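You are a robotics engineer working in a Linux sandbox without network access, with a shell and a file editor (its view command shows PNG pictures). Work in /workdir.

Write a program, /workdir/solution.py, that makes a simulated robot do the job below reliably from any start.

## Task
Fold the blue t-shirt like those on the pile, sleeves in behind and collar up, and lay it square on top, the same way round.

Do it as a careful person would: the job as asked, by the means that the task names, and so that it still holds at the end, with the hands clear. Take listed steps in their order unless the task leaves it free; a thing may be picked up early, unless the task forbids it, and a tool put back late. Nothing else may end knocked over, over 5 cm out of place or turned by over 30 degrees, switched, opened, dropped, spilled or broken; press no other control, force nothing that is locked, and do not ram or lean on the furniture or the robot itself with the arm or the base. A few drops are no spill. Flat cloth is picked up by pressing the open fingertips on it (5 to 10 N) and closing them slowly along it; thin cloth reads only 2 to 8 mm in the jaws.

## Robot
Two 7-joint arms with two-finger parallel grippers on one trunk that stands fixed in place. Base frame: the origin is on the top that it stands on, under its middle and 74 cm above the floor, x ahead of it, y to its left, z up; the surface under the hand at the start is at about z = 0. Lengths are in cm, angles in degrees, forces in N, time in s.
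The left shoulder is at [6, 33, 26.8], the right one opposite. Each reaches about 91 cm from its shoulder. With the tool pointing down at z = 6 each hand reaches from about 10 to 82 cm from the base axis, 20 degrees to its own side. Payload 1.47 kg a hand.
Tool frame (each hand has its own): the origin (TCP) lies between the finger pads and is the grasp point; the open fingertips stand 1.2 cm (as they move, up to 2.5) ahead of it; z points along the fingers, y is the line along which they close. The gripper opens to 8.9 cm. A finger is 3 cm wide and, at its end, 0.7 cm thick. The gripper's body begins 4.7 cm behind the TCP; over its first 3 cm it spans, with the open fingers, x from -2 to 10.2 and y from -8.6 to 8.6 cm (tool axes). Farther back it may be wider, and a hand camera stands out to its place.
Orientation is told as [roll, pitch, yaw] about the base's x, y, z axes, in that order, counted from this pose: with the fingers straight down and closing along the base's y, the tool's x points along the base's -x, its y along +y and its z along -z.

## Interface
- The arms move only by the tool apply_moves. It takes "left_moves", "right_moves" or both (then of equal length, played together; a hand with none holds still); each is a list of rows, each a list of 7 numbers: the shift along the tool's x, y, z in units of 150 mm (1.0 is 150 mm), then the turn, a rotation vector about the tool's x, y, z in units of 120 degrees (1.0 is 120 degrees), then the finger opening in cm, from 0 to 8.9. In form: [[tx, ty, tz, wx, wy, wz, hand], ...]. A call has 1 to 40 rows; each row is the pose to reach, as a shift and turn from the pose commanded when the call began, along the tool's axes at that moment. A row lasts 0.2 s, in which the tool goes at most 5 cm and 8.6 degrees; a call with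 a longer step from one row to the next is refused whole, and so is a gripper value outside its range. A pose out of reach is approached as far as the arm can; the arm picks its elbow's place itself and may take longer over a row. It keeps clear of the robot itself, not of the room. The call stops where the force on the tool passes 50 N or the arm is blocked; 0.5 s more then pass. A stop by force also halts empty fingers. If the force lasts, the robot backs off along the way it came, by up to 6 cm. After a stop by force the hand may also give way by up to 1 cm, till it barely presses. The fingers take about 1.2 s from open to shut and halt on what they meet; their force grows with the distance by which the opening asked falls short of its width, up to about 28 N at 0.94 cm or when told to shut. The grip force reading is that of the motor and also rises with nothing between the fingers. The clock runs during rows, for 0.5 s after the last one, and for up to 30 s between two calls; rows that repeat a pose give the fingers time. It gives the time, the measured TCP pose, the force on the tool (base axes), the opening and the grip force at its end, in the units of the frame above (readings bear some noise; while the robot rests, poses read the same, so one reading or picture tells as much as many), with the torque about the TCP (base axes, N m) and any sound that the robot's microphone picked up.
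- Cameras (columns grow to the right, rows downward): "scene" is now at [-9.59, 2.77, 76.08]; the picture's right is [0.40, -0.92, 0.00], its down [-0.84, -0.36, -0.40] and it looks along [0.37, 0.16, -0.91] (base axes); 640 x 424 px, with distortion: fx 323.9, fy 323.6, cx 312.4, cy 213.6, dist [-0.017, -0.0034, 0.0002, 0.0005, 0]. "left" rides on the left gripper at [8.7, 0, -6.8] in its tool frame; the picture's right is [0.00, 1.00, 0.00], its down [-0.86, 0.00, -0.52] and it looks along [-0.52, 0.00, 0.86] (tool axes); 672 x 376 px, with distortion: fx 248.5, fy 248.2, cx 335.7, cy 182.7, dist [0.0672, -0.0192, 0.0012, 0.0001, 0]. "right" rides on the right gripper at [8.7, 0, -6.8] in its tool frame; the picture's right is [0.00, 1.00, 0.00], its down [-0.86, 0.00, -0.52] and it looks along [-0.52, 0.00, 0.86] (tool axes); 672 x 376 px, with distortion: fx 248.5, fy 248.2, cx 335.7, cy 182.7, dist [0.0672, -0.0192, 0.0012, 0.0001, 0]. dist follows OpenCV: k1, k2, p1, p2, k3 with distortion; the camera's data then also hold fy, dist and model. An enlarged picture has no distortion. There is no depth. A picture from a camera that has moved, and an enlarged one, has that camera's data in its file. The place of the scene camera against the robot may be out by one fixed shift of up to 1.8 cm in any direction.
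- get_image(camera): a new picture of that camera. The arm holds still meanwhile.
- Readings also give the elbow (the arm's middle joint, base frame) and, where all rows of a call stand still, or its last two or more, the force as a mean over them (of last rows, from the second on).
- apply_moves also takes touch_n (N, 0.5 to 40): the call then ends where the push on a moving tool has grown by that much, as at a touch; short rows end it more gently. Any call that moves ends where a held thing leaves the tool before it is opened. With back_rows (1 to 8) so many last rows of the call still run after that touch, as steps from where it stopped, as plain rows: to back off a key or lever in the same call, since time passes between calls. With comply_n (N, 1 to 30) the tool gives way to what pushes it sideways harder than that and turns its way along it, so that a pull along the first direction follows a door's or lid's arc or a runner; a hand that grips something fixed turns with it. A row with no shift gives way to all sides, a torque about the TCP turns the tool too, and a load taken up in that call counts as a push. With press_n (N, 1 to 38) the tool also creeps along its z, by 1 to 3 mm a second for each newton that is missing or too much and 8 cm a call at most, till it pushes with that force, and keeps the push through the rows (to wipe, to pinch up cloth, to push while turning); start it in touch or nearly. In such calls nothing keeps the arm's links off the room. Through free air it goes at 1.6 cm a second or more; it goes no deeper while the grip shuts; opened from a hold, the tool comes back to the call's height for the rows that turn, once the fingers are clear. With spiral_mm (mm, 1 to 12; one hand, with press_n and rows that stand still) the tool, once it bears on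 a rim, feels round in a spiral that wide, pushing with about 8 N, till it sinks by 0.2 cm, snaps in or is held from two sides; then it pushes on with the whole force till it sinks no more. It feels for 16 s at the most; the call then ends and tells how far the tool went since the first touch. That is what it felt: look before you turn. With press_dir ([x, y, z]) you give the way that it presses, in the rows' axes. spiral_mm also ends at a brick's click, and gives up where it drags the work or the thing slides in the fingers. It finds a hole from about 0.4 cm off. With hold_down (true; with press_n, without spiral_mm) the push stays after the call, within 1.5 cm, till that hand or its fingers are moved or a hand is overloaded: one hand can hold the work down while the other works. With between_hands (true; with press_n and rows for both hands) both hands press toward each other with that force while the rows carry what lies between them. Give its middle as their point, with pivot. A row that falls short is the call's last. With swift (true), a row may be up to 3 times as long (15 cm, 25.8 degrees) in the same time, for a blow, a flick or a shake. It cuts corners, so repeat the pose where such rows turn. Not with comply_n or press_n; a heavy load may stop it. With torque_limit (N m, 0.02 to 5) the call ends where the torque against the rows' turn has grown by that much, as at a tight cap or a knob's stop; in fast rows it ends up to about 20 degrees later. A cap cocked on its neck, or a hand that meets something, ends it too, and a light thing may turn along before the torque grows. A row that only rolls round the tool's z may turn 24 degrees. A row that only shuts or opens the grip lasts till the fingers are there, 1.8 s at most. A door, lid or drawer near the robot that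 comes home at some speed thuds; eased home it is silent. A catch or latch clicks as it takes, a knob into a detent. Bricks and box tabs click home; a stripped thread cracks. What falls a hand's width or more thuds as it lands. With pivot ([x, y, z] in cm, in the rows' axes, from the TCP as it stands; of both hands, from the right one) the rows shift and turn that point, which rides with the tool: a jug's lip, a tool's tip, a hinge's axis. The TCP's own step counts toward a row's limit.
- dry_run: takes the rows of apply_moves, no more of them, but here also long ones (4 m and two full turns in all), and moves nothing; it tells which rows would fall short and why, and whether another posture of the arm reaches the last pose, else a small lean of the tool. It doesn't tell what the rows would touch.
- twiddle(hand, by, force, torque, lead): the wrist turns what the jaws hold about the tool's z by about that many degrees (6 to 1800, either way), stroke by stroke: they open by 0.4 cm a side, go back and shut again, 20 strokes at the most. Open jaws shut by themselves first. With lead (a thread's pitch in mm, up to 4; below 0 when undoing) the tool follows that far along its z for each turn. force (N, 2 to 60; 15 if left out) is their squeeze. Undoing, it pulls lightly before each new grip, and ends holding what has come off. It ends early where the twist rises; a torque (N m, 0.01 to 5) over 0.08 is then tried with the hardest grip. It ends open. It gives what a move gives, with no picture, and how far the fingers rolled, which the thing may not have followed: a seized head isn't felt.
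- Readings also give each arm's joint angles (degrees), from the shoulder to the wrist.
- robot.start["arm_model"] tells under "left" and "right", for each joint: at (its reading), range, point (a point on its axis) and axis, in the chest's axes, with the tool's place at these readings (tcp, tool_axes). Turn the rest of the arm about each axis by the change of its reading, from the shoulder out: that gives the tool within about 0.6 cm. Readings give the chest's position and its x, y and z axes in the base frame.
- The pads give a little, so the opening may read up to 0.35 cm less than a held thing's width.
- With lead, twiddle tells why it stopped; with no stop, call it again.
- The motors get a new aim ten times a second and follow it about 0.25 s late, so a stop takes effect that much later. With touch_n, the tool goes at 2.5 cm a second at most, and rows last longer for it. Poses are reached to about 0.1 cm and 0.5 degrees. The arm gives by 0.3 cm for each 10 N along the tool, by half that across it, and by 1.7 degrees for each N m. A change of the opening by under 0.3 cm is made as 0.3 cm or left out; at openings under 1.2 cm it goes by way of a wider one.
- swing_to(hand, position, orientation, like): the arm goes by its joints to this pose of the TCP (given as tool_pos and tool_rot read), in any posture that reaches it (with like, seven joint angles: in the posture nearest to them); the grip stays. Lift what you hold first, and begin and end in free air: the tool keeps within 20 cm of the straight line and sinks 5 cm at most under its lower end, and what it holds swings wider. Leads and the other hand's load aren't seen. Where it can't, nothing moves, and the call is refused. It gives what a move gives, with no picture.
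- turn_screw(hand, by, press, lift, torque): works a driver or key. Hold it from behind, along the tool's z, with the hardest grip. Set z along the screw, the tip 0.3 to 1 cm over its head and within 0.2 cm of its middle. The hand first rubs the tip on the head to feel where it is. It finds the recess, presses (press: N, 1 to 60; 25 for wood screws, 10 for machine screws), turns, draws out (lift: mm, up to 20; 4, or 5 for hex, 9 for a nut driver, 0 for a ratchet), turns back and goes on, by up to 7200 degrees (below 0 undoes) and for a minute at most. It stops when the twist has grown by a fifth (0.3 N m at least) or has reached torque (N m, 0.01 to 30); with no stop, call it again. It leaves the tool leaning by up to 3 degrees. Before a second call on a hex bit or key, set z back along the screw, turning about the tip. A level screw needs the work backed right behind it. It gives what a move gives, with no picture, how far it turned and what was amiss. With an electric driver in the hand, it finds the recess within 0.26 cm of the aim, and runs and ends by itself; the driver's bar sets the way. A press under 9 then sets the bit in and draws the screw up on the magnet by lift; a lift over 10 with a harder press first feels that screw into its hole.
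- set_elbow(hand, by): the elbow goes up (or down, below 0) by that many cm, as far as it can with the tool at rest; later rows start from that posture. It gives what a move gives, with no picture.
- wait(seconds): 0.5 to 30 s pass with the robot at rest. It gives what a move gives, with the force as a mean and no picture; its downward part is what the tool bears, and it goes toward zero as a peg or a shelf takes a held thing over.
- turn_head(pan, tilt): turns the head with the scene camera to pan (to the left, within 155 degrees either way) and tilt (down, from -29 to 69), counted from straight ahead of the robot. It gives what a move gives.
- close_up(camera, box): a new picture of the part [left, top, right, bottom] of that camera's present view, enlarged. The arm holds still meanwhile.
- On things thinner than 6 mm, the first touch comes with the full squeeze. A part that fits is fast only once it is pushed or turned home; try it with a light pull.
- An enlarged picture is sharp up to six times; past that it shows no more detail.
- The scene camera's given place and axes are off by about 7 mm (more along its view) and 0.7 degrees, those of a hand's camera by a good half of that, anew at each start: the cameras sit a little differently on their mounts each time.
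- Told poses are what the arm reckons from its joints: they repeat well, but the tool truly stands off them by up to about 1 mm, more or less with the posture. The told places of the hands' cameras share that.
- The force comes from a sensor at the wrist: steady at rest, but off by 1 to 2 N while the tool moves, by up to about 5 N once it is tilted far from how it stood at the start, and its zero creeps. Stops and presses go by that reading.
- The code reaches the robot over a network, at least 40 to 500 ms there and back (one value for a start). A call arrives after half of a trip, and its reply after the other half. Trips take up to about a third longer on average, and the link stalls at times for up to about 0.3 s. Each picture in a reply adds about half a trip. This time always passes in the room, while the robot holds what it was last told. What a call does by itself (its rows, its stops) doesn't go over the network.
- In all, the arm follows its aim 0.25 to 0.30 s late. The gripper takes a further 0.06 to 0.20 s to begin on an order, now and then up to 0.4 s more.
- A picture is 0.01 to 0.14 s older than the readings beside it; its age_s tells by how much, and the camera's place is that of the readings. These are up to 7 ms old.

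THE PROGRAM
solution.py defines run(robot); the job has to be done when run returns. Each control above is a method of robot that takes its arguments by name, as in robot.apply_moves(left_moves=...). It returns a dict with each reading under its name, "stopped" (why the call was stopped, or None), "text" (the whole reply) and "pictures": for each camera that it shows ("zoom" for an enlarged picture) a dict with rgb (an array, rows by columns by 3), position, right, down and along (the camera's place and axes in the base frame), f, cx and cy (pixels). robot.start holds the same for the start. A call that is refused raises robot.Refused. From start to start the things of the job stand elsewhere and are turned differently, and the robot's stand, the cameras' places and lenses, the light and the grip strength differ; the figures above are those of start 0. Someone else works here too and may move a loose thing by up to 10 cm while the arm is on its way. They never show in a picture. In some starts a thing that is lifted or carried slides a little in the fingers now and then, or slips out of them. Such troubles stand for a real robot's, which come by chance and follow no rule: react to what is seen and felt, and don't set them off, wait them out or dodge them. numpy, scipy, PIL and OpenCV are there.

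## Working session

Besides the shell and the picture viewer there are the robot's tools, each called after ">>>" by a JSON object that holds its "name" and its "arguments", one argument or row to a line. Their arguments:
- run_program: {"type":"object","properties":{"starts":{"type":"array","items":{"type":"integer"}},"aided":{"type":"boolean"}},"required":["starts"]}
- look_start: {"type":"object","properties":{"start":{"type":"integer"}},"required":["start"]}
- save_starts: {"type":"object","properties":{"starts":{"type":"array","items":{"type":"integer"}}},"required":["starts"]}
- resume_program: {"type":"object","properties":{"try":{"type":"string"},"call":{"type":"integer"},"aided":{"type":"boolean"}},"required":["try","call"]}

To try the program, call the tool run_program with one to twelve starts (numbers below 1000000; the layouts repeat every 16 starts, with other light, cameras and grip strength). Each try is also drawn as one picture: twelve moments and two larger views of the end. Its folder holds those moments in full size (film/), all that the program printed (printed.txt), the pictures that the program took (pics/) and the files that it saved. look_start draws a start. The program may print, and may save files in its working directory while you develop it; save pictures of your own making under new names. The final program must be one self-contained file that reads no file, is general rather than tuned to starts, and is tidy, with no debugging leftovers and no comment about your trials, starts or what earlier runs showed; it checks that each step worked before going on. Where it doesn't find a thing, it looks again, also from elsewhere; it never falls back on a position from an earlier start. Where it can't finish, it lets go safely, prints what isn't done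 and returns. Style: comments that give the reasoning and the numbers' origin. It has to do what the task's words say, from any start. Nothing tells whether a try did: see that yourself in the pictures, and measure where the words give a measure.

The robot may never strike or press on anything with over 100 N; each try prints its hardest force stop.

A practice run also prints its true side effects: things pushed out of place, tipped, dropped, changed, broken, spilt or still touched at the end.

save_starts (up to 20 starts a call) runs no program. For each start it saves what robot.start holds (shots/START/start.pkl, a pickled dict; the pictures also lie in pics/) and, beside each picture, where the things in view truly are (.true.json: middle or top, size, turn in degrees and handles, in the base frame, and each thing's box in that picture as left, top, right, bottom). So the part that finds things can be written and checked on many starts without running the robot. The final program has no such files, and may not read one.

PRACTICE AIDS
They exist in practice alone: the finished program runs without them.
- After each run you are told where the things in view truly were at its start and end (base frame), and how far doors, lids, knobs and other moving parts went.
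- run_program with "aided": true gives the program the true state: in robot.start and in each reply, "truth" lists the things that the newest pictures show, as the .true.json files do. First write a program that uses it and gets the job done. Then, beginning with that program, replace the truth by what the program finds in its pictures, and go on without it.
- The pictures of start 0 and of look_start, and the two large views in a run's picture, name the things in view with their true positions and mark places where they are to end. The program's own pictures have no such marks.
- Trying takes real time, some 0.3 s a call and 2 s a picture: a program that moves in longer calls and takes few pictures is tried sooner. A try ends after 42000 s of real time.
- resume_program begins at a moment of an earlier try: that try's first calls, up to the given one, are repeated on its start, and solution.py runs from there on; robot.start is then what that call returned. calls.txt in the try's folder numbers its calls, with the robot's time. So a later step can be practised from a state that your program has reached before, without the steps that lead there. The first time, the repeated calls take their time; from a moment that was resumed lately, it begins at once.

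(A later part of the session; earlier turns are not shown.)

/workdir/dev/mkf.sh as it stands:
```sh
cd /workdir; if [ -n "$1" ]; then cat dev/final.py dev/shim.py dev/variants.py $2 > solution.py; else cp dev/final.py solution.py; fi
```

```bash
cd /workdir; diff dev/final_039.py dev/final.py; sed -n 36,60p dev/shim.py; cat dev/replay.py; md5sum solution.py; ls runs | tail -2
```

```text
44a45
> NECK_POINTS = [corner for corner in TOP_EDGE if corner[0] == 0]
221c222
< def find_collar(shirt):
---
> def find_collar(views):
223,225c224,233
<     A flat top edge fits to a map cell or so; a tucked one misses by twice that."""
<     frame, miss = fit_outline(shirt, polyline(TOP_EDGE), (8, 0), range(-30, 31, 5))
<     return frame if miss < 0.45 else None
---
>     The cameras disagree by up to 2 cm, so each view is fitted by itself, and the nearer counts more.
>     A flat top edge fits to a map cell; a tucked one misses by twice that. A fit that takes one
>     neck point for the other is nearly as close, but leaves the second over 1 cm off the cloth."""
>     frames, weights = [], []
>     for hand, shirt in views.items():
>         frame, miss = fit_outline(shirt, polyline(TOP_EDGE), (8, 0), range(-30, 31, 5))
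>         if miss < 0.42 and depth_in(shirt)(place(NECK_POINTS, frame)).min() > -0.8:
>             frames.append(frame)
>             weights.append(np.interp(frame[1] * SIDE[hand], [SHIRT_Y, -SHIRT_Y], [0.01, 1]))
>     return np.average(frames, axis=0, weights=weights) if frames else None
257a266,270
> def lengths(shirt, collar):
>     """From the neck points to the half fold: on the right fold line, the middle and the left fold line."""
>     return [strip(shirt, collar, v).max() for v in (-FOLD, 0, FOLD)]
> 
> 
260c273
<     return np.mean([strip(shirt, collar, v).max() for v in (-FOLD, 0, FOLD)]) < 2 * PILE_HALF[0] - 3.5
---
>     return np.mean(lengths(shirt, collar)) < 2 * PILE_HALF[0] - 3.5
641c654
<         """The shirt's mask, from both hand cameras; they are placed better than the head's."""
---
>         """The shirt's patch in each hand's camera; these are placed better than the head's."""
649,652c662,664
<             left, right = (blue_in(arms.picture(hand), 0.7) for hand in HANDS)
<             found = patches(np.where(GRID[..., 1] > 0, left, right) & beside_pile)
<             if found and found[0].sum() > 600 * PX ** 2:    # even folded it covers 1000 cm2
<                 return found[0]
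---
>             found = [patches(blue_in(arms.picture(hand), 0.7) & beside_pile) for hand in HANDS]
>             if all(seen and seen[0].sum() > 600 * PX ** 2 for seen in found):   # even folded it covers 1000 cm2
>                 return {hand: seen[0] for hand, seen in zip(HANDS, found)}
692c704
<     def shake_out(self, shirt):
---
>     def shake_out(self, views):
696,697c708,709
<         inner = GRID[shrunk(shirt, 2.6)]        # both fingertips have to land on cloth
<         spots = {hand: inner[np.argmax(inner @ unit(42 * SIDE[hand]))] for hand in HANDS}
---
>         inner = {hand: GRID[shrunk(views[hand], 2.6)] for hand in HANDS}    # both fingertips have to land on cloth
>         spots = {hand: inner[hand][np.argmax(inner[hand] @ unit(42 * SIDE[hand]))] for hand in HANDS}
789c801
<         length = strip(shirt, collar, -FOLD).max()
---
>         length, longest = lengths(shirt, collar)[0], max(lengths(shirt, collar))
804,805c816,817
<         along = {hand: grip_u[hand] - length / 2 - 0.3 + SIDE[hand] * TAUT / 2 for hand in HANDS}
<         self.lay_on_pile(np.r_[place((length / 2, -FOLD), collar), collar[2]], along)
---
>         along = {hand: grip_u[hand] - longest / 2 - 0.3 + SIDE[hand] * TAUT / 2 for hand in HANDS}
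>         self.lay_on_pile(np.r_[place((longest / 2, -FOLD), collar), collar[2]], along)
860c872
<         shirt = self.survey()
---
>         views = self.survey()
862c874,875
<         collar = find_collar(shirt) if self.shaken else None
---
>         collar = find_collar(views) if self.shaken else None
>         shirt = views['right']      # the half-folded shirt lies on this camera's side
880c893
<             self.shake_out(shirt)
---
>             self.shake_out(views)
    A = p.arms; A.go({'right': pose('right', (40, -4, 26), 90, (0, 40))}, {'right': pose('right', (40, 0, 17), 90, (0, 50))}); A.picture('right'); A.go({'right': pose('right', (40, -4, 26), 90, (0, 40))}); A.park(['right'])
spy(Pile, 'inspect_packet', placed)
def print(*a):
    note('PRINT', *a); builtins.print(*[str(x)[:150] for x in a])
RELAY = MOVE = 0
_collar, _place = find_collar, is_in_place
def find_collar(shirt):
    global RELAY
    note('box', fmt(box_around(shirt))); c = _collar(shirt)
    if JOB.halved and RELAY: RELAY = 0; return None
    return c
def is_in_place(collar):
    global MOVE
    MOVE -= 1
    return _place(collar) and MOVE < 0
_next = Job.next_step; STEPS = []
def next_step(self):
    STEPS.append(1)
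    if len(STEPS) > 6 - 2 * (self.arms.robot.start['time'] > 1): raise Trouble('dev cap')
    _next(self)
Job.next_step = next_step
def run(robot):
    global JOB
    JOB = Job(robot); t = truth()
    if robot.start['time'] > 1: JOB.shaken, JOB.halved = True, True
"""replay.py LAYOUT RUNDIR [v]: the mock arms, with pictures from a real run chosen by the stage"""
import sys, glob, json, numpy as np; sys.path.insert(0,'/workdir/dev')
from kin import *; from vis import load
ns={}; exec(open('/workdir/solution.py').read(),ns); st=int(sys.argv[1]); d=sys.argv[2]
P=[(f,load(f)) for f in sorted(glob.glob(d+'/pics/*.png')) if 'zoom' not in f and '/000_' not in f]
class M(Mock):
    stage=0; pile=None
    def get_image(s,camera):
        r=s.rep(); c=sys._getframe(3).f_code.co_name; c2=sys._getframe(4).f_code.co_name
        if camera=='scene': L=[p for f,p in P if 'scene' in f]; pic=L[1] if c2=='fold_half' else L[0]
        elif c=='look':
            L=[p for f,p in P if 'left' in f and p['position'][2]>50 and p['position'][0]<48]; a=fk('left',s.q['left'])[0]
            if J.laid: L=L[len(L)//2+ (len(L)%2):]
            pic=min(L,key=lambda p:round(np.linalg.norm(np.array(p['position'][:2])-a[:2]-[0,6])/3))
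        else:
            L=[p for f,p in P if camera in f and abs(p['position'][2]-42.8)<1]; pic=L[min(2,int(J.shaken)+int(J.halved))]
        r['pictures']={camera:pic}; return r
m=M(st,None,verbose=len(sys.argv)>3); J=ns['JOB']=ns['Job'](m); ns['Job'].check_unmoved=lambda *a:None
r0=m.rep
def rep():
    r=r0()
    for h in('left','right'): r[h+'_width']=max(m.w[h],0.6)
    return r
m.rep=rep
ns['RELAY']=ns['MOVE']=int(len(sys.argv)>4)
print(J.work(), 'sim %.0f'%m.t)
d76d50c6df3aaf731e2729cb9e7edf5c  solution.py
039_start129
039_start130
```

```bash
cd /workdir; sed -i "s/def find_collar(shirt):/def find_collar(views):/; s/note('box', fmt(box_around(shirt))); c = _collar(shirt)/note('box', fmt(box_around(views['right']))); c = _collar(views)/" dev/shim.py; sh dev/mkf.sh; python3 dev/replay.py 1 runs/038_start109 2>&1 | tail -5; python3 dev/args.py runs/039_start127 runs/039_start125 runs/039_start120 2>&1 | tail; rm -f log.txt; cp dev/final.py dev/final_040.py; md5sum solution.py dev/final.py
```

```text
[] sim 134
    126.2: ([37.724, -24.425, 0.748], {'left': 14.09, 'right': -11.426}, [38.135, 35.796, 13.234]),  # runs/039_start127 call 57
   mock call 33 right err=0 ang=0 ex=-7 ey=-26 j4=170 j4m=157 j6=77 j7=21 j5=8 gap=17 [ 23. -24.  10.] WALL
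   mock call 34 right err=0 ang=0 ex=-5 ey=-26 j4=174 j4m=173 j6=52 j7=20 j5=10 gap=17 [ 23. -24.   4.] J4
   mock call 35 right err=0 ang=0 ex=-1 ey=-26 j4=174 j4m=174 j6=42 j7=19 j5=10 gap=17 [ 23. -24.   4.] J4
   mock call 36 right err=0 ang=0 ex=-1 ey=-26 j4=174 j4m=174 j6=42 j7=19 j5=9 gap=17 [ 23. -24.   4.] J4
    122.8: ([32.752, -24.161, -2.647], {'left': 13.307, 'right': -10.935}, [38.852, 35.6, 14.196]),  # runs/039_start125 call 55
    148.8: ([37.285, -24.516, 1.527], {'left': 13.543, 'right': -10.959}, [38.626, 35.651, 12.139]),  # runs/039_start120 call 63
d42befb6533a7ad89503c5feed935ae3  solution.py
d42befb6533a7ad89503c5feed935ae3  dev/final.py
```

>>> {"name": "run_program", "arguments": {
  "starts": [121,131,132,133,134,135,136,137,138,139,140,141]
}}

```text
start 121: the program ran to its end; ended at 168 s after 74 calls; force stops 0; side effects: none; picture: runs/040_start121/film.png
truly, at the start (base frame, cm): blue t-shirt middle [28.1, -3.6, 0.8], its own corners (two of the hem, then the upper outer ends) [[47.2, -21.6, 1.6], [40.2, 13.8, 1.6], [10.4, 20.7, 0.3], [21.2, -18.7, 0.9]], the middle of its top edge [10.6, -10.8, 0.6], 55% lying open
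truly, at the end (base frame, cm): blue t-shirt middle [35.2, 55.9, 4.9], its own corners (two of the hem, then the upper outer ends) [[22.9, 46.1, 5.2], [25.2, 56.0, 4.5], [26.7, 50.3, 4.0], [29.0, 59.4, 4.9]], the middle of its top edge [16.2, 53.4, 4.1], 31% lying open; folded blue t-shirt middle [34.2, 55.5, 2.9], turned 96.0 degrees
The shirt lies folded on the pile.

start 131: the program ran to its end; ended at 169 s after 74 calls; force stops 0; side effects: none; picture: runs/040_start131/film.png
truly, at the start (base frame, cm): blue t-shirt middle [30.1, -3.5, 0.8], its own corners (two of the hem, then the upper outer ends) [[51.4, -18.8, 1.6], [39.8, 15.4, 1.6], [9.2, 18.2, 0.3], [25.3, -19.4, 0.9]], the middle of its top edge [13.7, -13.0, 0.6], 55% lying open
truly, at the end (base frame, cm): blue t-shirt middle [38.2, 56.4, 5.0], its own corners (two of the hem, then the upper outer ends) [[25.7, 51.0, 4.2], [26.6, 59.2, 4.8], [28.4, 51.1, 4.0], [33.4, 61.1, 4.9]], the middle of its top edge [19.6, 57.3, 4.1], 30% lying open; folded blue t-shirt middle [36.9, 55.8, 2.9], turned 86.0 degrees
The shirt lies folded on the pile.

start 132: the program ran to its end; ended at 163 s after 74 calls; force stops 0; side effects: none; picture: runs/040_start132/film.png
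truly, at the start (base frame, cm): blue t-shirt middle [33.6, 11.6, 0.8], its own corners (two of the hem, then the upper outer ends) [[52.2, -6.9, 1.6], [46.1, 28.6, 1.6], [16.4, 36.3, 0.3], [26.3, -3.4, 0.9]], the middle of its top edge [15.9, 4.8, 0.6], 55% lying open
truly, at the end (base frame, cm): blue t-shirt middle [32.6, 64.6, 5.0], its own corners (two of the hem, then the upper outer ends) [[23.7, 53.3, 4.9], [23.2, 62.4, 4.5], [24.4, 56.8, 4.6], [27.0, 67.4, 4.8]], the middle of its top edge [13.7, 62.7, 4.1], 30% lying open
The shirt lies folded on the pile.

start 133: the program ran to its end; ended at 172 s after 74 calls; force stops 0; side effects: none; picture: runs/040_start133/film.png
truly, at the start (base frame, cm): blue t-shirt middle [33.3, 12.5, 0.8], its own corners (two of the hem, then the upper outer ends) [[50.9, -6.9, 1.6], [46.6, 28.9, 1.6], [17.4, 38.1, 0.3], [25.2, -2.1, 0.9]], the middle of its top edge [15.3, 6.6, 0.6], 55% lying open; folded blue t-shirt middle [31.6, 62.3, 2.9], turned 85.0 degrees; folded blue t-shirt middle [29.9, 62.6, 0.9], turned 82.0 degrees
truly, at the end (base frame, cm): blue t-shirt middle [33.9, 62.4, 5.1], its own corners (two of the hem, then the upper outer ends) [[20.1, 59.1, 4.6], [21.4, 66.2, 4.3], [25.1, 56.7, 4.0], [29.3, 67.8, 5.4]], the middle of its top edge [15.5, 64.3, 4.1], 29% lying open
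The shirt lies folded on the pile.

start 134: the program ran to its end; ended at 183 s after 74 calls; force stops 0; side effects: none; picture: runs/040_start134/film.png
truly, at the start (base frame, cm): blue t-shirt middle [35.1, 8.6, 0.8], its own corners (two of the hem, then the upper outer ends) [[53.8, -9.8, 1.6], [47.5, 25.7, 1.6], [17.8, 33.2, 0.3], [27.9, -6.5, 0.9]], the middle of its top edge [17.5, 1.7, 0.6], 55% lying open; folded blue t-shirt middle [38.4, 62.0, 2.9], turned 94.0 degrees
truly, at the end (base frame, cm): blue t-shirt middle [39.3, 62.4, 5.1], its own corners (two of the hem, then the upper outer ends) [[27.1, 54.2, 5.2], [26.8, 64.0, 4.2], [33.1, 55.8, 4.0], [32.1, 65.7, 4.9]], the middle of its top edge [20.7, 61.9, 4.1], 29% lying open
The shirt lies folded on the pile.

start 135: the program ran to its end; ended at 198 s after 90 calls; force stops 0; side effects: none; picture: runs/040_start135/film.png
truly, at the start (base frame, cm): blue t-shirt middle [32.0, 0.4, 0.8], its own corners (two of the hem, then the upper outer ends) [[50.0, -18.6, 1.6], [45.0, 17.1, 1.6], [15.6, 25.6, 0.3], [24.3, -14.4, 0.9]], the middle of its top edge [14.2, -5.9, 0.6], 55% lying open
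truly, at the end (base frame, cm): blue t-shirt middle [30.9, 58.4, 5.0], its own corners (two of the hem, then the upper outer ends) [[18.8, 51.6, 4.5], [20.4, 61.7, 4.4], [19.8, 55.5, 4.0], [26.4, 63.8, 4.9]], the middle of its top edge [13.0, 63.3, 4.1], 30% lying open
The shirt lies folded on the pile.

start 136: the program ran to its end; ended at 200 s after 90 calls; force stops 0; side effects: none; picture: runs/040_start136/film.png
truly, at the start (base frame, cm): blue t-shirt middle [31.7, -3.1, 0.8], its own corners (two of the hem, then the upper outer ends) [[46.4, -24.8, 1.6], [47.3, 11.2, 1.6], [19.6, 24.4, 0.3], [21.7, -16.5, 0.9]], the middle of its top edge [13.1, -6.4, 0.6], 55% lying open
truly, at the end (base frame, cm): blue t-shirt middle [25.3, 59.6, 5.1], its own corners (two of the hem, then the upper outer ends) [[16.4, 49.6, 4.6], [15.1, 57.6, 4.5], [19.2, 50.6, 4.0], [29.2, 51.8, 5.1]], the middle of its top edge [7.2, 54.2, 4.1], 29% lying open
The shirt lies folded on the pile.

start 137: the program ran to its end; ended at 189 s after 74 calls; force stops 0; side effects: none; picture: runs/040_start137/film.png
truly, at the start (base frame, cm): blue t-shirt middle [28.1, -3.6, 0.8], its own corners (two of the hem, then the upper outer ends) [[47.2, -21.6, 1.6], [40.2, 13.8, 1.6], [10.4, 20.7, 0.3], [21.2, -18.7, 0.9]], the middle of its top edge [10.6, -10.8, 0.6], 55% lying open
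truly, at the end (base frame, cm): blue t-shirt middle [36.8, 57.1, 5.1], its own corners (two of the hem, then the upper outer ends) [[28.9, 44.4, 4.8], [28.2, 55.0, 4.4], [29.1, 50.6, 4.0], [30.6, 60.3, 4.9]], the middle of its top edge [18.5, 54.9, 4.1], 29% lying open; folded blue t-shirt middle [35.0, 56.6, 2.9], turned 96.0 degrees
The shirt lies folded on the pile.

start 138: the program ran to its end; ended at 200 s after 90 calls; force stops 0; side effects: none; picture: runs/040_start138/film.png
truly, at the start (base frame, cm): blue t-shirt middle [27.5, -4.9, 0.8], its own corners (two of the hem, then the upper outer ends) [[47.8, -21.4, 1.6], [38.3, 13.4, 1.6], [7.9, 18.0, 0.3], [21.7, -20.5, 0.9]], the middle of its top edge [10.6, -13.4, 0.6], 55% lying open
truly, at the end (base frame, cm): blue t-shirt middle [28.1, 57.8, 5.0], its own corners (two of the hem, then the upper outer ends) [[15.4, 52.3, 4.1], [15.2, 61.3, 4.4], [20.2, 52.2, 4.0], [21.7, 62.3, 4.9]], the middle of its top edge [9.5, 56.0, 4.1], 30% lying open
The shirt lies folded on the pile.

start 139: the program ran to its end; ended at 210 s after 92 calls; force stops 0; side effects: none; picture: runs/040_start139/film.png
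truly, at the start (base frame, cm): blue t-shirt middle [33.7, 19.1, 0.8], its own corners (two of the hem, then the upper outer ends) [[49.0, -2.1, 1.6], [48.8, 33.9, 1.6], [20.8, 46.3, 0.3], [24.1, 5.5, 0.9]], the middle of its top edge [15.1, 15.3, 0.6], 55% lying open; folded blue t-shirt middle [27.4, 75.1, 2.9], turned 75.0 degrees; folded blue t-shirt middle [25.9, 74.4, 0.9], turned 72.0 degrees
truly, at the end (base frame, cm): blue t-shirt middle [30.2, 75.2, 5.0], its own corners (two of the hem, then the upper outer ends) [[15.8, 72.1, 5.0], [20.1, 79.2, 4.6], [20.8, 71.6, 4.0], [25.0, 80.9, 4.9]], the middle of its top edge [11.8, 79.7, 4.1], 30% lying open
The shirt lies folded on the pile.

start 140: the program ran to its end; ended at 166 s after 74 calls; force stops 0; side effects: none; picture: runs/040_start140/film.png
truly, at the start (base frame, cm): blue t-shirt middle [33.2, 7.9, 0.8], its own corners (two of the hem, then the upper outer ends) [[51.7, -10.5, 1.6], [45.7, 25.0, 1.6], [16.0, 32.7, 0.3], [25.9, -7.0, 0.9]], the middle of its top edge [15.5, 1.2, 0.6], 55% lying open
truly, at the end (base frame, cm): blue t-shirt middle [32.9, 61.7, 5.1], its own corners (two of the hem, then the upper outer ends) [[24.2, 54.5, 4.7], [19.3, 63.1, 4.4], [24.8, 54.7, 4.0], [36.0, 53.4, 5.7]], the middle of its top edge [14.6, 58.5, 4.1], 30% lying open
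The shirt lies folded on the pile.

start 141: the program ran to its end; ended at 179 s after 74 calls; force stops 0; side effects: none; picture: runs/040_start141/film.png
truly, at the start (base frame, cm): blue t-shirt middle [29.2, -1.8, 0.8], its own corners (two of the hem, then the upper outer ends) [[45.9, -22.0, 1.6], [43.3, 14.0, 1.6], [14.4, 24.5, 0.3], [20.5, -16.0, 0.9]], the middle of its top edge [10.9, -6.9, 0.6], 55% lying open
truly, at the end (base frame, cm): blue t-shirt middle [38.4, 53.9, 5.1], its own corners (two of the hem, then the upper outer ends) [[27.7, 45.1, 5.1], [27.7, 52.7, 4.4], [30.8, 46.6, 4.0], [32.1, 57.5, 4.9]], the middle of its top edge [20.2, 51.9, 4.1], 28% lying open; folded blue t-shirt middle [36.4, 53.4, 2.9], turned 97.0 degrees; folded blue t-shirt middle [35.0, 52.5, 0.9], turned 96.0 degrees
The shirt lies folded on the pile.
```

```bash
cd /workdir; md5sum solution.py; rm -f /tmp/m.png /tmp/e.png; python3 dev/eu.py 040; grep -c Trouble runs/040_*/printed.txt
```

```text
d42befb6533a7ad89503c5feed935ae3  solution.py
      left n/m/f | right n/m/f | far l/m/r | neck l/r
121 [ 14.8  14.2  13.8 -14.3 -14.1 -14.4  18.5  17.5  17.3 -18.5 -18.4] LxW 36.2 x 28.5 over 0.5 short 1.3 | end 36.2 x 28.5
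131 [ 14.3  14.2  13.9 -13.8 -13.4 -13.5  17.8  17.6  17.9 -18.7 -17.8] LxW 36.1 x 27.7 over 0.1 short 1.0 | end 35.9 x 28.0
132 [ 14.4  14.3  13.6 -14.3 -14.3 -14.3  18.8  18.2  17.7 -18.6 -18.6] LxW 36.9 x 28.4 over 0.2 short 0.9 | end 36.6 x 28.4
133 [ 13.7  13.7  12.8 -13.4 -13.3 -13.9  18.2  18.2  18.2 -17.9 -17.7] LxW 36.0 x 27.0 over -0.4 short 1.5 | end 36.1 x 27.0
134 [ 13.6  13.4  13.3 -14.1 -13.8 -13.8  17.9  17.7  17.5 -17.6 -17.4] LxW 35.2 x 27.3 over -0.2 short 1.2 | end 35.3 x 27.3
135 [ 14.9  14.1  12.8 -14.2 -14.2 -14.4  19.4  18.4  17.9 -18.1 -18.4] LxW 36.8 x 28.2 over 0.8 short 1.5 | end 36.9 x 28.3
136 [ 13.8  13.8  13.2 -13.9 -13.6 -13.6  18.5  18.2  17.7 -17.9 -17.7] LxW 36.0 x 27.3 over -0.1 short 1.1 | end 35.6 x 27.3
137 [ 14.2  13.9  13.4 -14.2 -13.8 -13.8  19.2  17.8  17.1 -17.7 -17.3] LxW 35.5 x 27.8 over 0.6 short 1.5 | end 35.6 x 27.7
138 [ 14.4  14.1  13.5 -14.4 -13.8 -14.1  17.1  17.2  16.8 -18.6 -18.5] LxW 35.6 x 28.1 over 0.1 short 1.8 | end 35.7 x 28.3
139 [ 13.9  14.2  13.9 -14.1 -13.8 -14.2  18.8  18.4  18.3 -18.4 -18.3] LxW 36.8 x 28.0 over 0.2 short 0.5 | end 36.8 x 28.0
140 [ 14.5  14.2  13.8 -14.1 -13.5 -13.6  17.1  17.1  17.3 -18.5 -18.6] LxW 35.7 x 27.9 over 0.2 short 1.5 | end 35.7 x 27.9
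141 [ 14.2  13.3  12.4 -13.8 -13.5 -13.8  17.8  17.7  17.6 -17.5 -17.2] LxW 35.1 x 27.0 over -0.1 short 1.9 | end 35.1 x 27.1
mean [ 14.2  13.9  13.4 -14.0 -13.8 -14.0  18.3  17.8  17.6 -18.2 -18.0] 
sd   [0.4 0.3 0.5 0.3 0.3 0.3 0.7 0.4 0.4 0.4 0.5] 
bare [ 14.0  13.6  13.2 -13.7 -13.6 -13.4  17.6  17.7  17.3 -17.3 -17.2]
runs/040_start121/printed.txt:0
runs/040_start131/printed.txt:0
runs/040_start132/printed.txt:0
runs/040_start133/printed.txt:0
runs/040_start134/printed.txt:0
runs/040_start135/printed.txt:0
runs/040_start136/printed.txt:0
runs/040_start137/printed.txt:0
runs/040_start138/printed.txt:0
runs/040_start139/printed.txt:0
runs/040_start140/printed.txt:0
runs/040_start141/printed.txt:0
```

View /tmp/m.png

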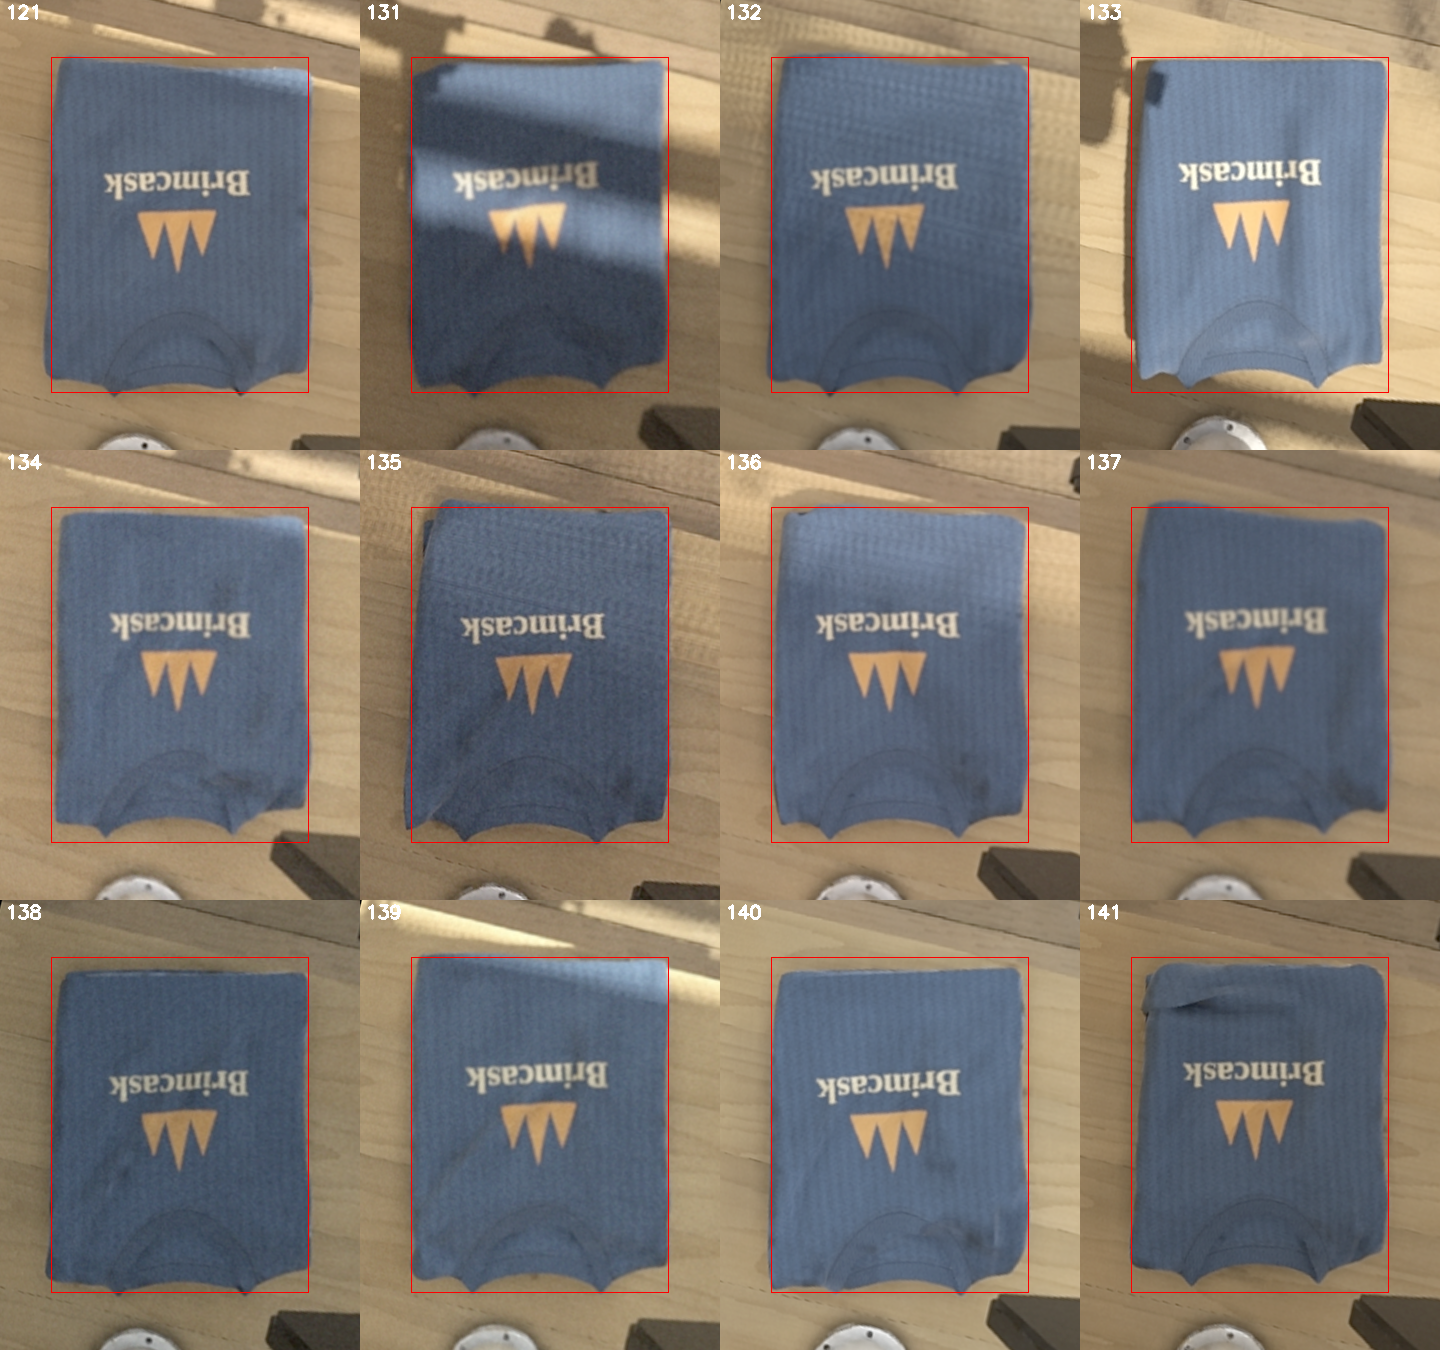

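View /tmp/e.png

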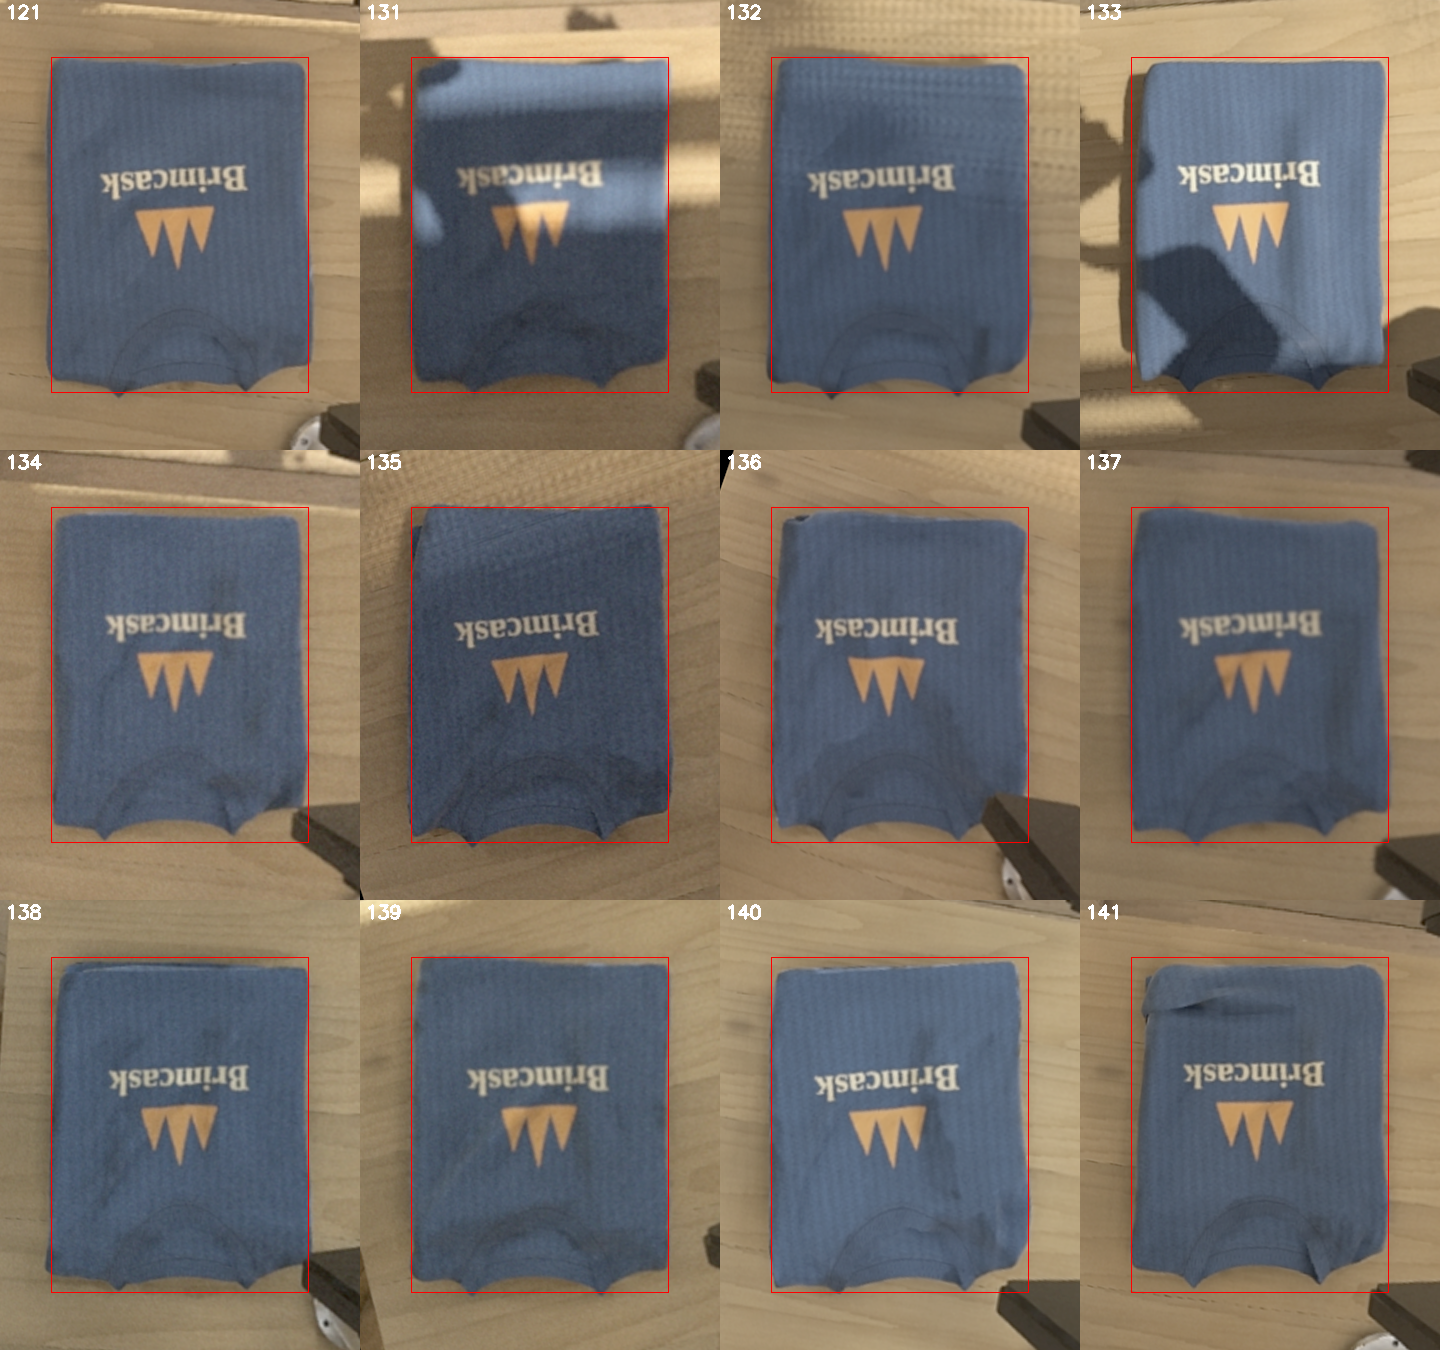

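View /workdir/runs/040_start141/film.png

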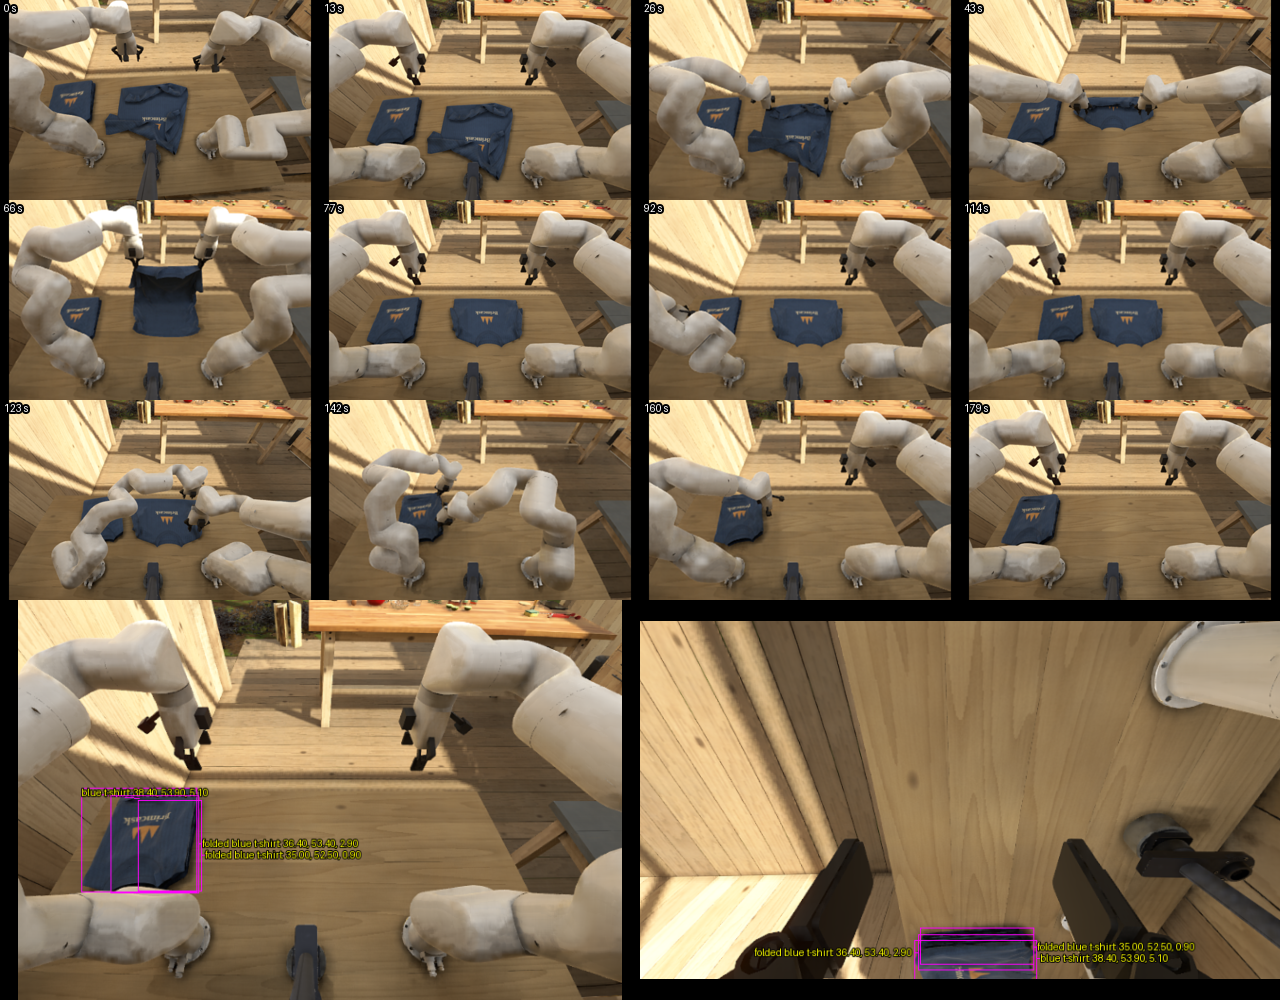

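>>> {"name": "run_program", "arguments": {
  "starts": [142,143,144,145,146,147,148,149,150,151,152,153]
}}

```text
start 142: the program ran to its end; ended at 173 s after 76 calls; force stops 0; side effects: none; picture: runs/041_start142/film.png
truly, at the start (base frame, cm): blue t-shirt middle [31.8, 17.0, 0.8], its own corners (two of the hem, then the upper outer ends) [[48.0, -3.5, 1.6], [46.3, 32.5, 1.6], [17.7, 43.7, 0.3], [22.8, 3.0, 0.9]], the middle of its top edge [13.4, 12.4, 0.6], 55% lying open
truly, at the end (base frame, cm): blue t-shirt middle [27.8, 70.7, 5.1], its own corners (two of the hem, then the upper outer ends) [[21.6, 60.4, 5.2], [17.0, 67.6, 4.4], [22.1, 61.9, 4.0], [31.3, 64.0, 4.7]], the middle of its top edge [10.3, 63.8, 4.1], 30% lying open
The shirt lies folded on the pile.

start 143: the program ran to its end; ended at 165 s after 76 calls; force stops 0; side effects: none; picture: runs/041_start143/film.png
truly, at the start (base frame, cm): blue t-shirt middle [35.0, 10.7, 0.8], its own corners (two of the hem, then the upper outer ends) [[51.3, -9.7, 1.6], [49.4, 26.2, 1.6], [20.8, 37.3, 0.3], [26.0, -3.3, 0.9]], the middle of its top edge [16.7, 6.1, 0.6], 55% lying open; folded blue t-shirt middle [36.6, 67.6, 2.9], turned 80.0 degrees; folded blue t-shirt middle [35.1, 67.5, 0.9], turned 78.0 degrees
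truly, at the end (base frame, cm): blue t-shirt middle [38.4, 67.7, 5.0], its own corners (two of the hem, then the upper outer ends) [[24.9, 62.8, 4.2], [27.8, 69.2, 4.4], [28.9, 62.1, 4.0], [32.8, 71.5, 5.3]], the middle of its top edge [20.0, 70.9, 4.1], 30% lying open
The shirt lies folded on the pile.

start 144: the program ran to its end; ended at 194 s after 92 calls; force stops 0; side effects: none; picture: runs/041_start144/film.png
truly, at the start (base frame, cm): blue t-shirt middle [29.4, 14.8, 0.8], its own corners (two of the hem, then the upper outer ends) [[41.3, -8.5, 1.6], [46.5, 27.2, 1.6], [20.7, 43.6, 0.3], [17.8, 2.8, 0.9]], the middle of its top edge [10.5, 13.8, 0.6], 55% lying open; folded blue t-shirt middle [26.3, 74.7, 2.9], turned 74.0 degrees; folded blue t-shirt middle [24.9, 74.0, 0.9], turned 71.0 degrees
truly, at the end (base frame, cm): blue t-shirt middle [29.6, 73.7, 5.1], its own corners (two of the hem, then the upper outer ends) [[16.1, 71.5, 4.1], [19.3, 80.1, 4.3], [20.1, 71.4, 4.1], [26.4, 65.9, 5.4]], the middle of its top edge [11.6, 79.5, 4.1], 30% lying open
The shirt lies folded on the pile.

start 145: the program ran to its end; ended at 215 s after 90 calls; force stops 0; side effects: none; picture: runs/041_start145/film.png
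truly, at the start (base frame, cm): blue t-shirt middle [27.6, -5.7, 0.8], its own corners (two of the hem, then the upper outer ends) [[46.4, -23.9, 1.6], [39.9, 11.5, 1.6], [10.1, 18.8, 0.3], [20.5, -20.8, 0.9]], the middle of its top edge [10.0, -12.7, 0.6], 55% lying open
truly, at the end (base frame, cm): blue t-shirt middle [21.2, 56.5, 5.2], its own corners (two of the hem, then the upper outer ends) [[12.4, 50.6, 4.1], [9.7, 62.5, 4.8], [12.8, 52.8, 4.0], [22.5, 45.2, 5.0]], the middle of its top edge [3.7, 59.3, 4.1], 29% lying open
The shirt lies folded on the pile.

start 146: the program ran to its end; ended at 189 s after 90 calls; force stops 0; side effects: none; picture: runs/041_start146/film.png
truly, at the start (base frame, cm): blue t-shirt middle [31.8, 4.5, 0.8], its own corners (two of the hem, then the upper outer ends) [[49.5, -14.8, 1.6], [45.1, 21.0, 1.6], [15.7, 30.0, 0.3], [23.8, -10.1, 0.9]], the middle of its top edge [13.8, -1.4, 0.6], 55% lying open; folded blue t-shirt middle [23.0, 59.2, 2.9], turned 85.0 degrees; folded blue t-shirt middle [21.3, 59.6, 0.9], turned 83.0 degrees
truly, at the end (base frame, cm): blue t-shirt middle [25.4, 58.9, 5.0], its own corners (two of the hem, then the upper outer ends) [[17.8, 49.6, 5.7], [14.0, 62.8, 4.3], [18.0, 54.0, 4.1], [18.5, 63.6, 4.9]], the middle of its top edge [6.7, 60.2, 4.1], 30% lying open
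The shirt lies folded on the pile.

start 147: the program ran to its end; ended at 176 s after 74 calls; force stops 0; side effects: none; picture: runs/041_start147/film.png
truly, at the start (base frame, cm): blue t-shirt middle [30.1, -3.5, 0.8], its own corners (two of the hem, then the upper outer ends) [[51.4, -18.8, 1.6], [39.8, 15.4, 1.6], [9.2, 18.2, 0.3], [25.3, -19.4, 0.9]], the middle of its top edge [13.7, -13.0, 0.6], 55% lying open
truly, at the end (base frame, cm): blue t-shirt middle [39.6, 55.7, 5.1], its own corners (two of the hem, then the upper outer ends) [[27.4, 48.0, 5.3], [28.5, 56.8, 4.3], [30.2, 50.4, 4.0], [35.1, 61.2, 4.9]], the middle of its top edge [21.3, 57.6, 4.1], 29% lying open; folded blue t-shirt middle [37.1, 55.8, 2.9], turned 85.0 degrees
The shirt lies folded on the pile.

start 148: the program ran to its end; ended at 162 s after 74 calls; force stops 0; side effects: none; picture: runs/041_start148/film.png
truly, at the start (base frame, cm): blue t-shirt middle [33.6, 11.6, 0.8], its own corners (two of the hem, then the upper outer ends) [[52.2, -6.9, 1.6], [46.1, 28.6, 1.6], [16.4, 36.3, 0.3], [26.3, -3.4, 0.9]], the middle of its top edge [15.9, 4.8, 0.6], 55% lying open; folded blue t-shirt middle [31.3, 64.1, 2.9], turned 95.0 degrees; folded blue t-shirt middle [29.8, 63.0, 0.9], turned 93.0 degrees
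truly, at the end (base frame, cm): blue t-shirt middle [32.5, 64.2, 5.0], its own corners (two of the hem, then the upper outer ends) [[23.9, 55.8, 5.7], [21.2, 65.9, 4.4], [23.9, 57.5, 4.0], [27.1, 67.6, 4.9]], the middle of its top edge [14.3, 62.2, 4.1], 30% lying open
The shirt lies folded on the pile.

start 149: the program ran to its end; ended at 161 s after 74 calls; force stops 0; side effects: none; picture: runs/041_start149/film.png
truly, at the start (base frame, cm): blue t-shirt middle [33.3, 12.5, 0.8], its own corners (two of the hem, then the upper outer ends) [[50.9, -6.8, 1.6], [46.6, 28.9, 1.6], [17.3, 38.1, 0.3], [25.2, -2.1, 0.9]], the middle of its top edge [15.3, 6.6, 0.6], 55% lying open; folded blue t-shirt middle [31.6, 62.3, 2.9], turned 85.0 degrees; folded blue t-shirt middle [29.9, 62.6, 0.9], turned 82.0 degrees
truly, at the end (base frame, cm): blue t-shirt middle [33.2, 61.8, 5.0], its own corners (two of the hem, then the upper outer ends) [[21.7, 54.4, 5.4], [22.6, 63.0, 4.4], [23.7, 56.5, 4.0], [28.0, 65.8, 4.9]], the middle of its top edge [14.6, 63.6, 4.1], 30% lying open
The shirt lies folded on the pile.

start 150: the program ran to its end; ended at 164 s after 74 calls; force stops 0; side effects: none; picture: runs/041_start150/film.png
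truly, at the start (base frame, cm): blue t-shirt middle [35.1, 8.6, 0.8], its own corners (two of the hem, then the upper outer ends) [[53.8, -9.8, 1.6], [47.5, 25.7, 1.6], [17.8, 33.2, 0.3], [27.9, -6.5, 0.9]], the middle of its top edge [17.5, 1.7, 0.6], 55% lying open
truly, at the end (base frame, cm): blue t-shirt middle [39.9, 63.3, 5.0], its own corners (two of the hem, then the upper outer ends) [[27.5, 53.4, 5.2], [29.4, 62.9, 4.4], [31.9, 56.9, 4.0], [33.8, 67.2, 4.9]], the middle of its top edge [21.1, 61.4, 4.1], 30% lying open
The shirt lies folded on the pile.

start 151: the program ran to its end; ended at 214 s after 90 calls; force stops 0; side effects: none; picture: runs/041_start151/film.png
truly, at the start (base frame, cm): blue t-shirt middle [32.0, 0.4, 0.8], its own corners (two of the hem, then the upper outer ends) [[50.0, -18.6, 1.6], [45.0, 17.1, 1.6], [15.6, 25.6, 0.3], [24.3, -14.4, 0.9]], the middle of its top edge [14.2, -5.9, 0.6], 55% lying open; folded blue t-shirt middle [29.6, 58.9, 2.9], turned 74.0 degrees
truly, at the end (base frame, cm): blue t-shirt middle [32.1, 58.5, 5.0], its own corners (two of the hem, then the upper outer ends) [[22.3, 50.5, 5.5], [21.6, 62.7, 4.3], [23.1, 56.1, 4.0], [27.4, 64.4, 4.9]], the middle of its top edge [13.9, 62.3, 4.1], 30% lying open
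The shirt lies folded on the pile.

start 152: the program ran to its end; ended at 199 s after 90 calls; force stops 0; side effects: none; picture: runs/041_start152/film.png
truly, at the start (base frame, cm): blue t-shirt middle [31.7, -3.1, 0.8], its own corners (two of the hem, then the upper outer ends) [[46.4, -24.8, 1.6], [47.3, 11.2, 1.6], [19.6, 24.4, 0.3], [21.7, -16.5, 0.9]], the middle of its top edge [13.1, -6.4, 0.6], 55% lying open
truly, at the end (base frame, cm): blue t-shirt middle [25.0, 59.6, 5.0], its own corners (two of the hem, then the upper outer ends) [[19.5, 48.7, 5.0], [13.3, 57.9, 4.3], [18.6, 52.2, 4.0], [17.3, 61.3, 4.9]], the middle of its top edge [7.2, 54.5, 4.3], 30% lying open
The shirt lies folded on the pile.

start 153: the program ran to its end; ended at 192 s after 74 calls; force stops 0; side effects: none; picture: runs/041_start153/film.png
truly, at the start (base frame, cm): blue t-shirt middle [28.1, -3.6, 0.8], its own corners (two of the hem, then the upper outer ends) [[47.2, -21.6, 1.6], [40.2, 13.8, 1.6], [10.4, 20.7, 0.3], [21.2, -18.7, 0.9]], the middle of its top edge [10.6, -10.8, 0.6], 55% lying open
truly, at the end (base frame, cm): blue t-shirt middle [36.5, 56.7, 5.0], its own corners (two of the hem, then the upper outer ends) [[24.6, 51.6, 4.1], [22.2, 60.1, 4.2], [29.3, 49.7, 4.0], [30.9, 60.0, 4.7]], the middle of its top edge [18.1, 55.5, 4.1], 29% lying open; folded blue t-shirt middle [34.8, 56.2, 2.9], turned 96.0 degrees
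The shirt lies folded on the pile.
```

```bash
cd /workdir; md5sum solution.py; rm -f /tmp/m.png /tmp/e.png; python3 dev/eu.py 041; cat runs/041_*/printed.txt | sort | uniq -c
```

```text
d42befb6533a7ad89503c5feed935ae3  solution.py
      left n/m/f | right n/m/f | far l/m/r | neck l/r
142 [ 14.7  14.2  13.7 -14.1 -13.9 -13.9  17.9  17.1  16.8 -18.6 -18.7] LxW 35.9 x 28.2 over 0.4 short 1.8 | end 35.7 x 28.2
143 [ 14.2  13.9  13.3 -14.3 -13.8 -14.4  19.3  18.3  18.2 -18.2 -17.9] LxW 36.6 x 28.0 over 0.7 short 1.0 | end 36.9 x 28.0
144 [ 15.2  14.5  14.1 -14.8 -14.4 -14.5  19.7  19.3  19.1 -17.9 -17.7] LxW 37.2 x 29.1 over 1.1 short 0.9 | end 37.1 x 29.1
145 [ 14.1  13.7  12.7 -14.8 -14.5 -14.4  17.7  17.3  17.3 -17.8 -17.7] LxW 35.2 x 28.1 over 0.5 short 1.6 | end 35.4 x 28.1
146 [ 14.6  14.2  13.5 -14.3 -14.1 -14.1  18.7  18.1  17.8 -18.3 -18.3] LxW 36.5 x 28.2 over 0.3 short 0.8 | end 36.1 x 28.2
147 [ 14.6  13.8  13.1 -13.7 -13.8 -14.4  18.6  18.1  18.4 -17.5 -17.4] LxW 35.8 x 27.8 over 0.3 short 1.2 | end 36.0 x 27.9
148 [ 15.1  14.3  13.7 -14.1 -14.2 -14.5  18.7  17.9  17.8 -18.4 -18.3] LxW 36.5 x 28.6 over 0.8 short 0.8 | end 36.6 x 28.5
149 [ 14.6  14.3  13.7 -13.9 -13.8 -13.9  18.5  17.9  17.6 -18.4 -18.4] LxW 36.4 x 28.1 over 0.3 short 1.0 | end 36.5 x 28.0
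150 [ 14.4  14.3  13.9 -13.8 -13.7 -14.1  19.8  18.9  18.4 -17.9 -17.4] LxW 36.7 x 28.1 over 1.2 short 1.2 | end 36.8 x 28.1
151 [ 14.8  14.7  14.4 -14.4 -13.9 -14.2  18.7  18.1  17.9 -18.2 -17.9] LxW 36.3 x 28.8 over 0.5 short 0.7 | end 36.3 x 28.9
152 [ 14.6  13.8  13.3 -14.1 -14.1 -13.9  17.8  17.5  17.2 -18.1 -17.7] LxW 35.4 x 27.9 over 0.3 short 1.4 | end 35.1 x 27.9
153 [ 14.4  14.1  13.8 -14.2 -14.2 -14.4  18.1  18.2  18.2 -17.9 -17.6] LxW 35.9 x 28.3 over 0.1 short 1.0 | end 36.0 x 28.2
mean [ 14.6  14.1  13.6 -14.2 -14.0 -14.2  18.6  18.0  17.9 -18.1 -17.9] 
sd   [0.3 0.3 0.4 0.3 0.2 0.2 0.7 0.6 0.6 0.3 0.4] 
bare [ 14.1  13.7  13.3 -13.8 -13.7 -13.5  17.7  17.8  17.4 -17.3 -17.3]
     12 The shirt lies folded on the pile.
```

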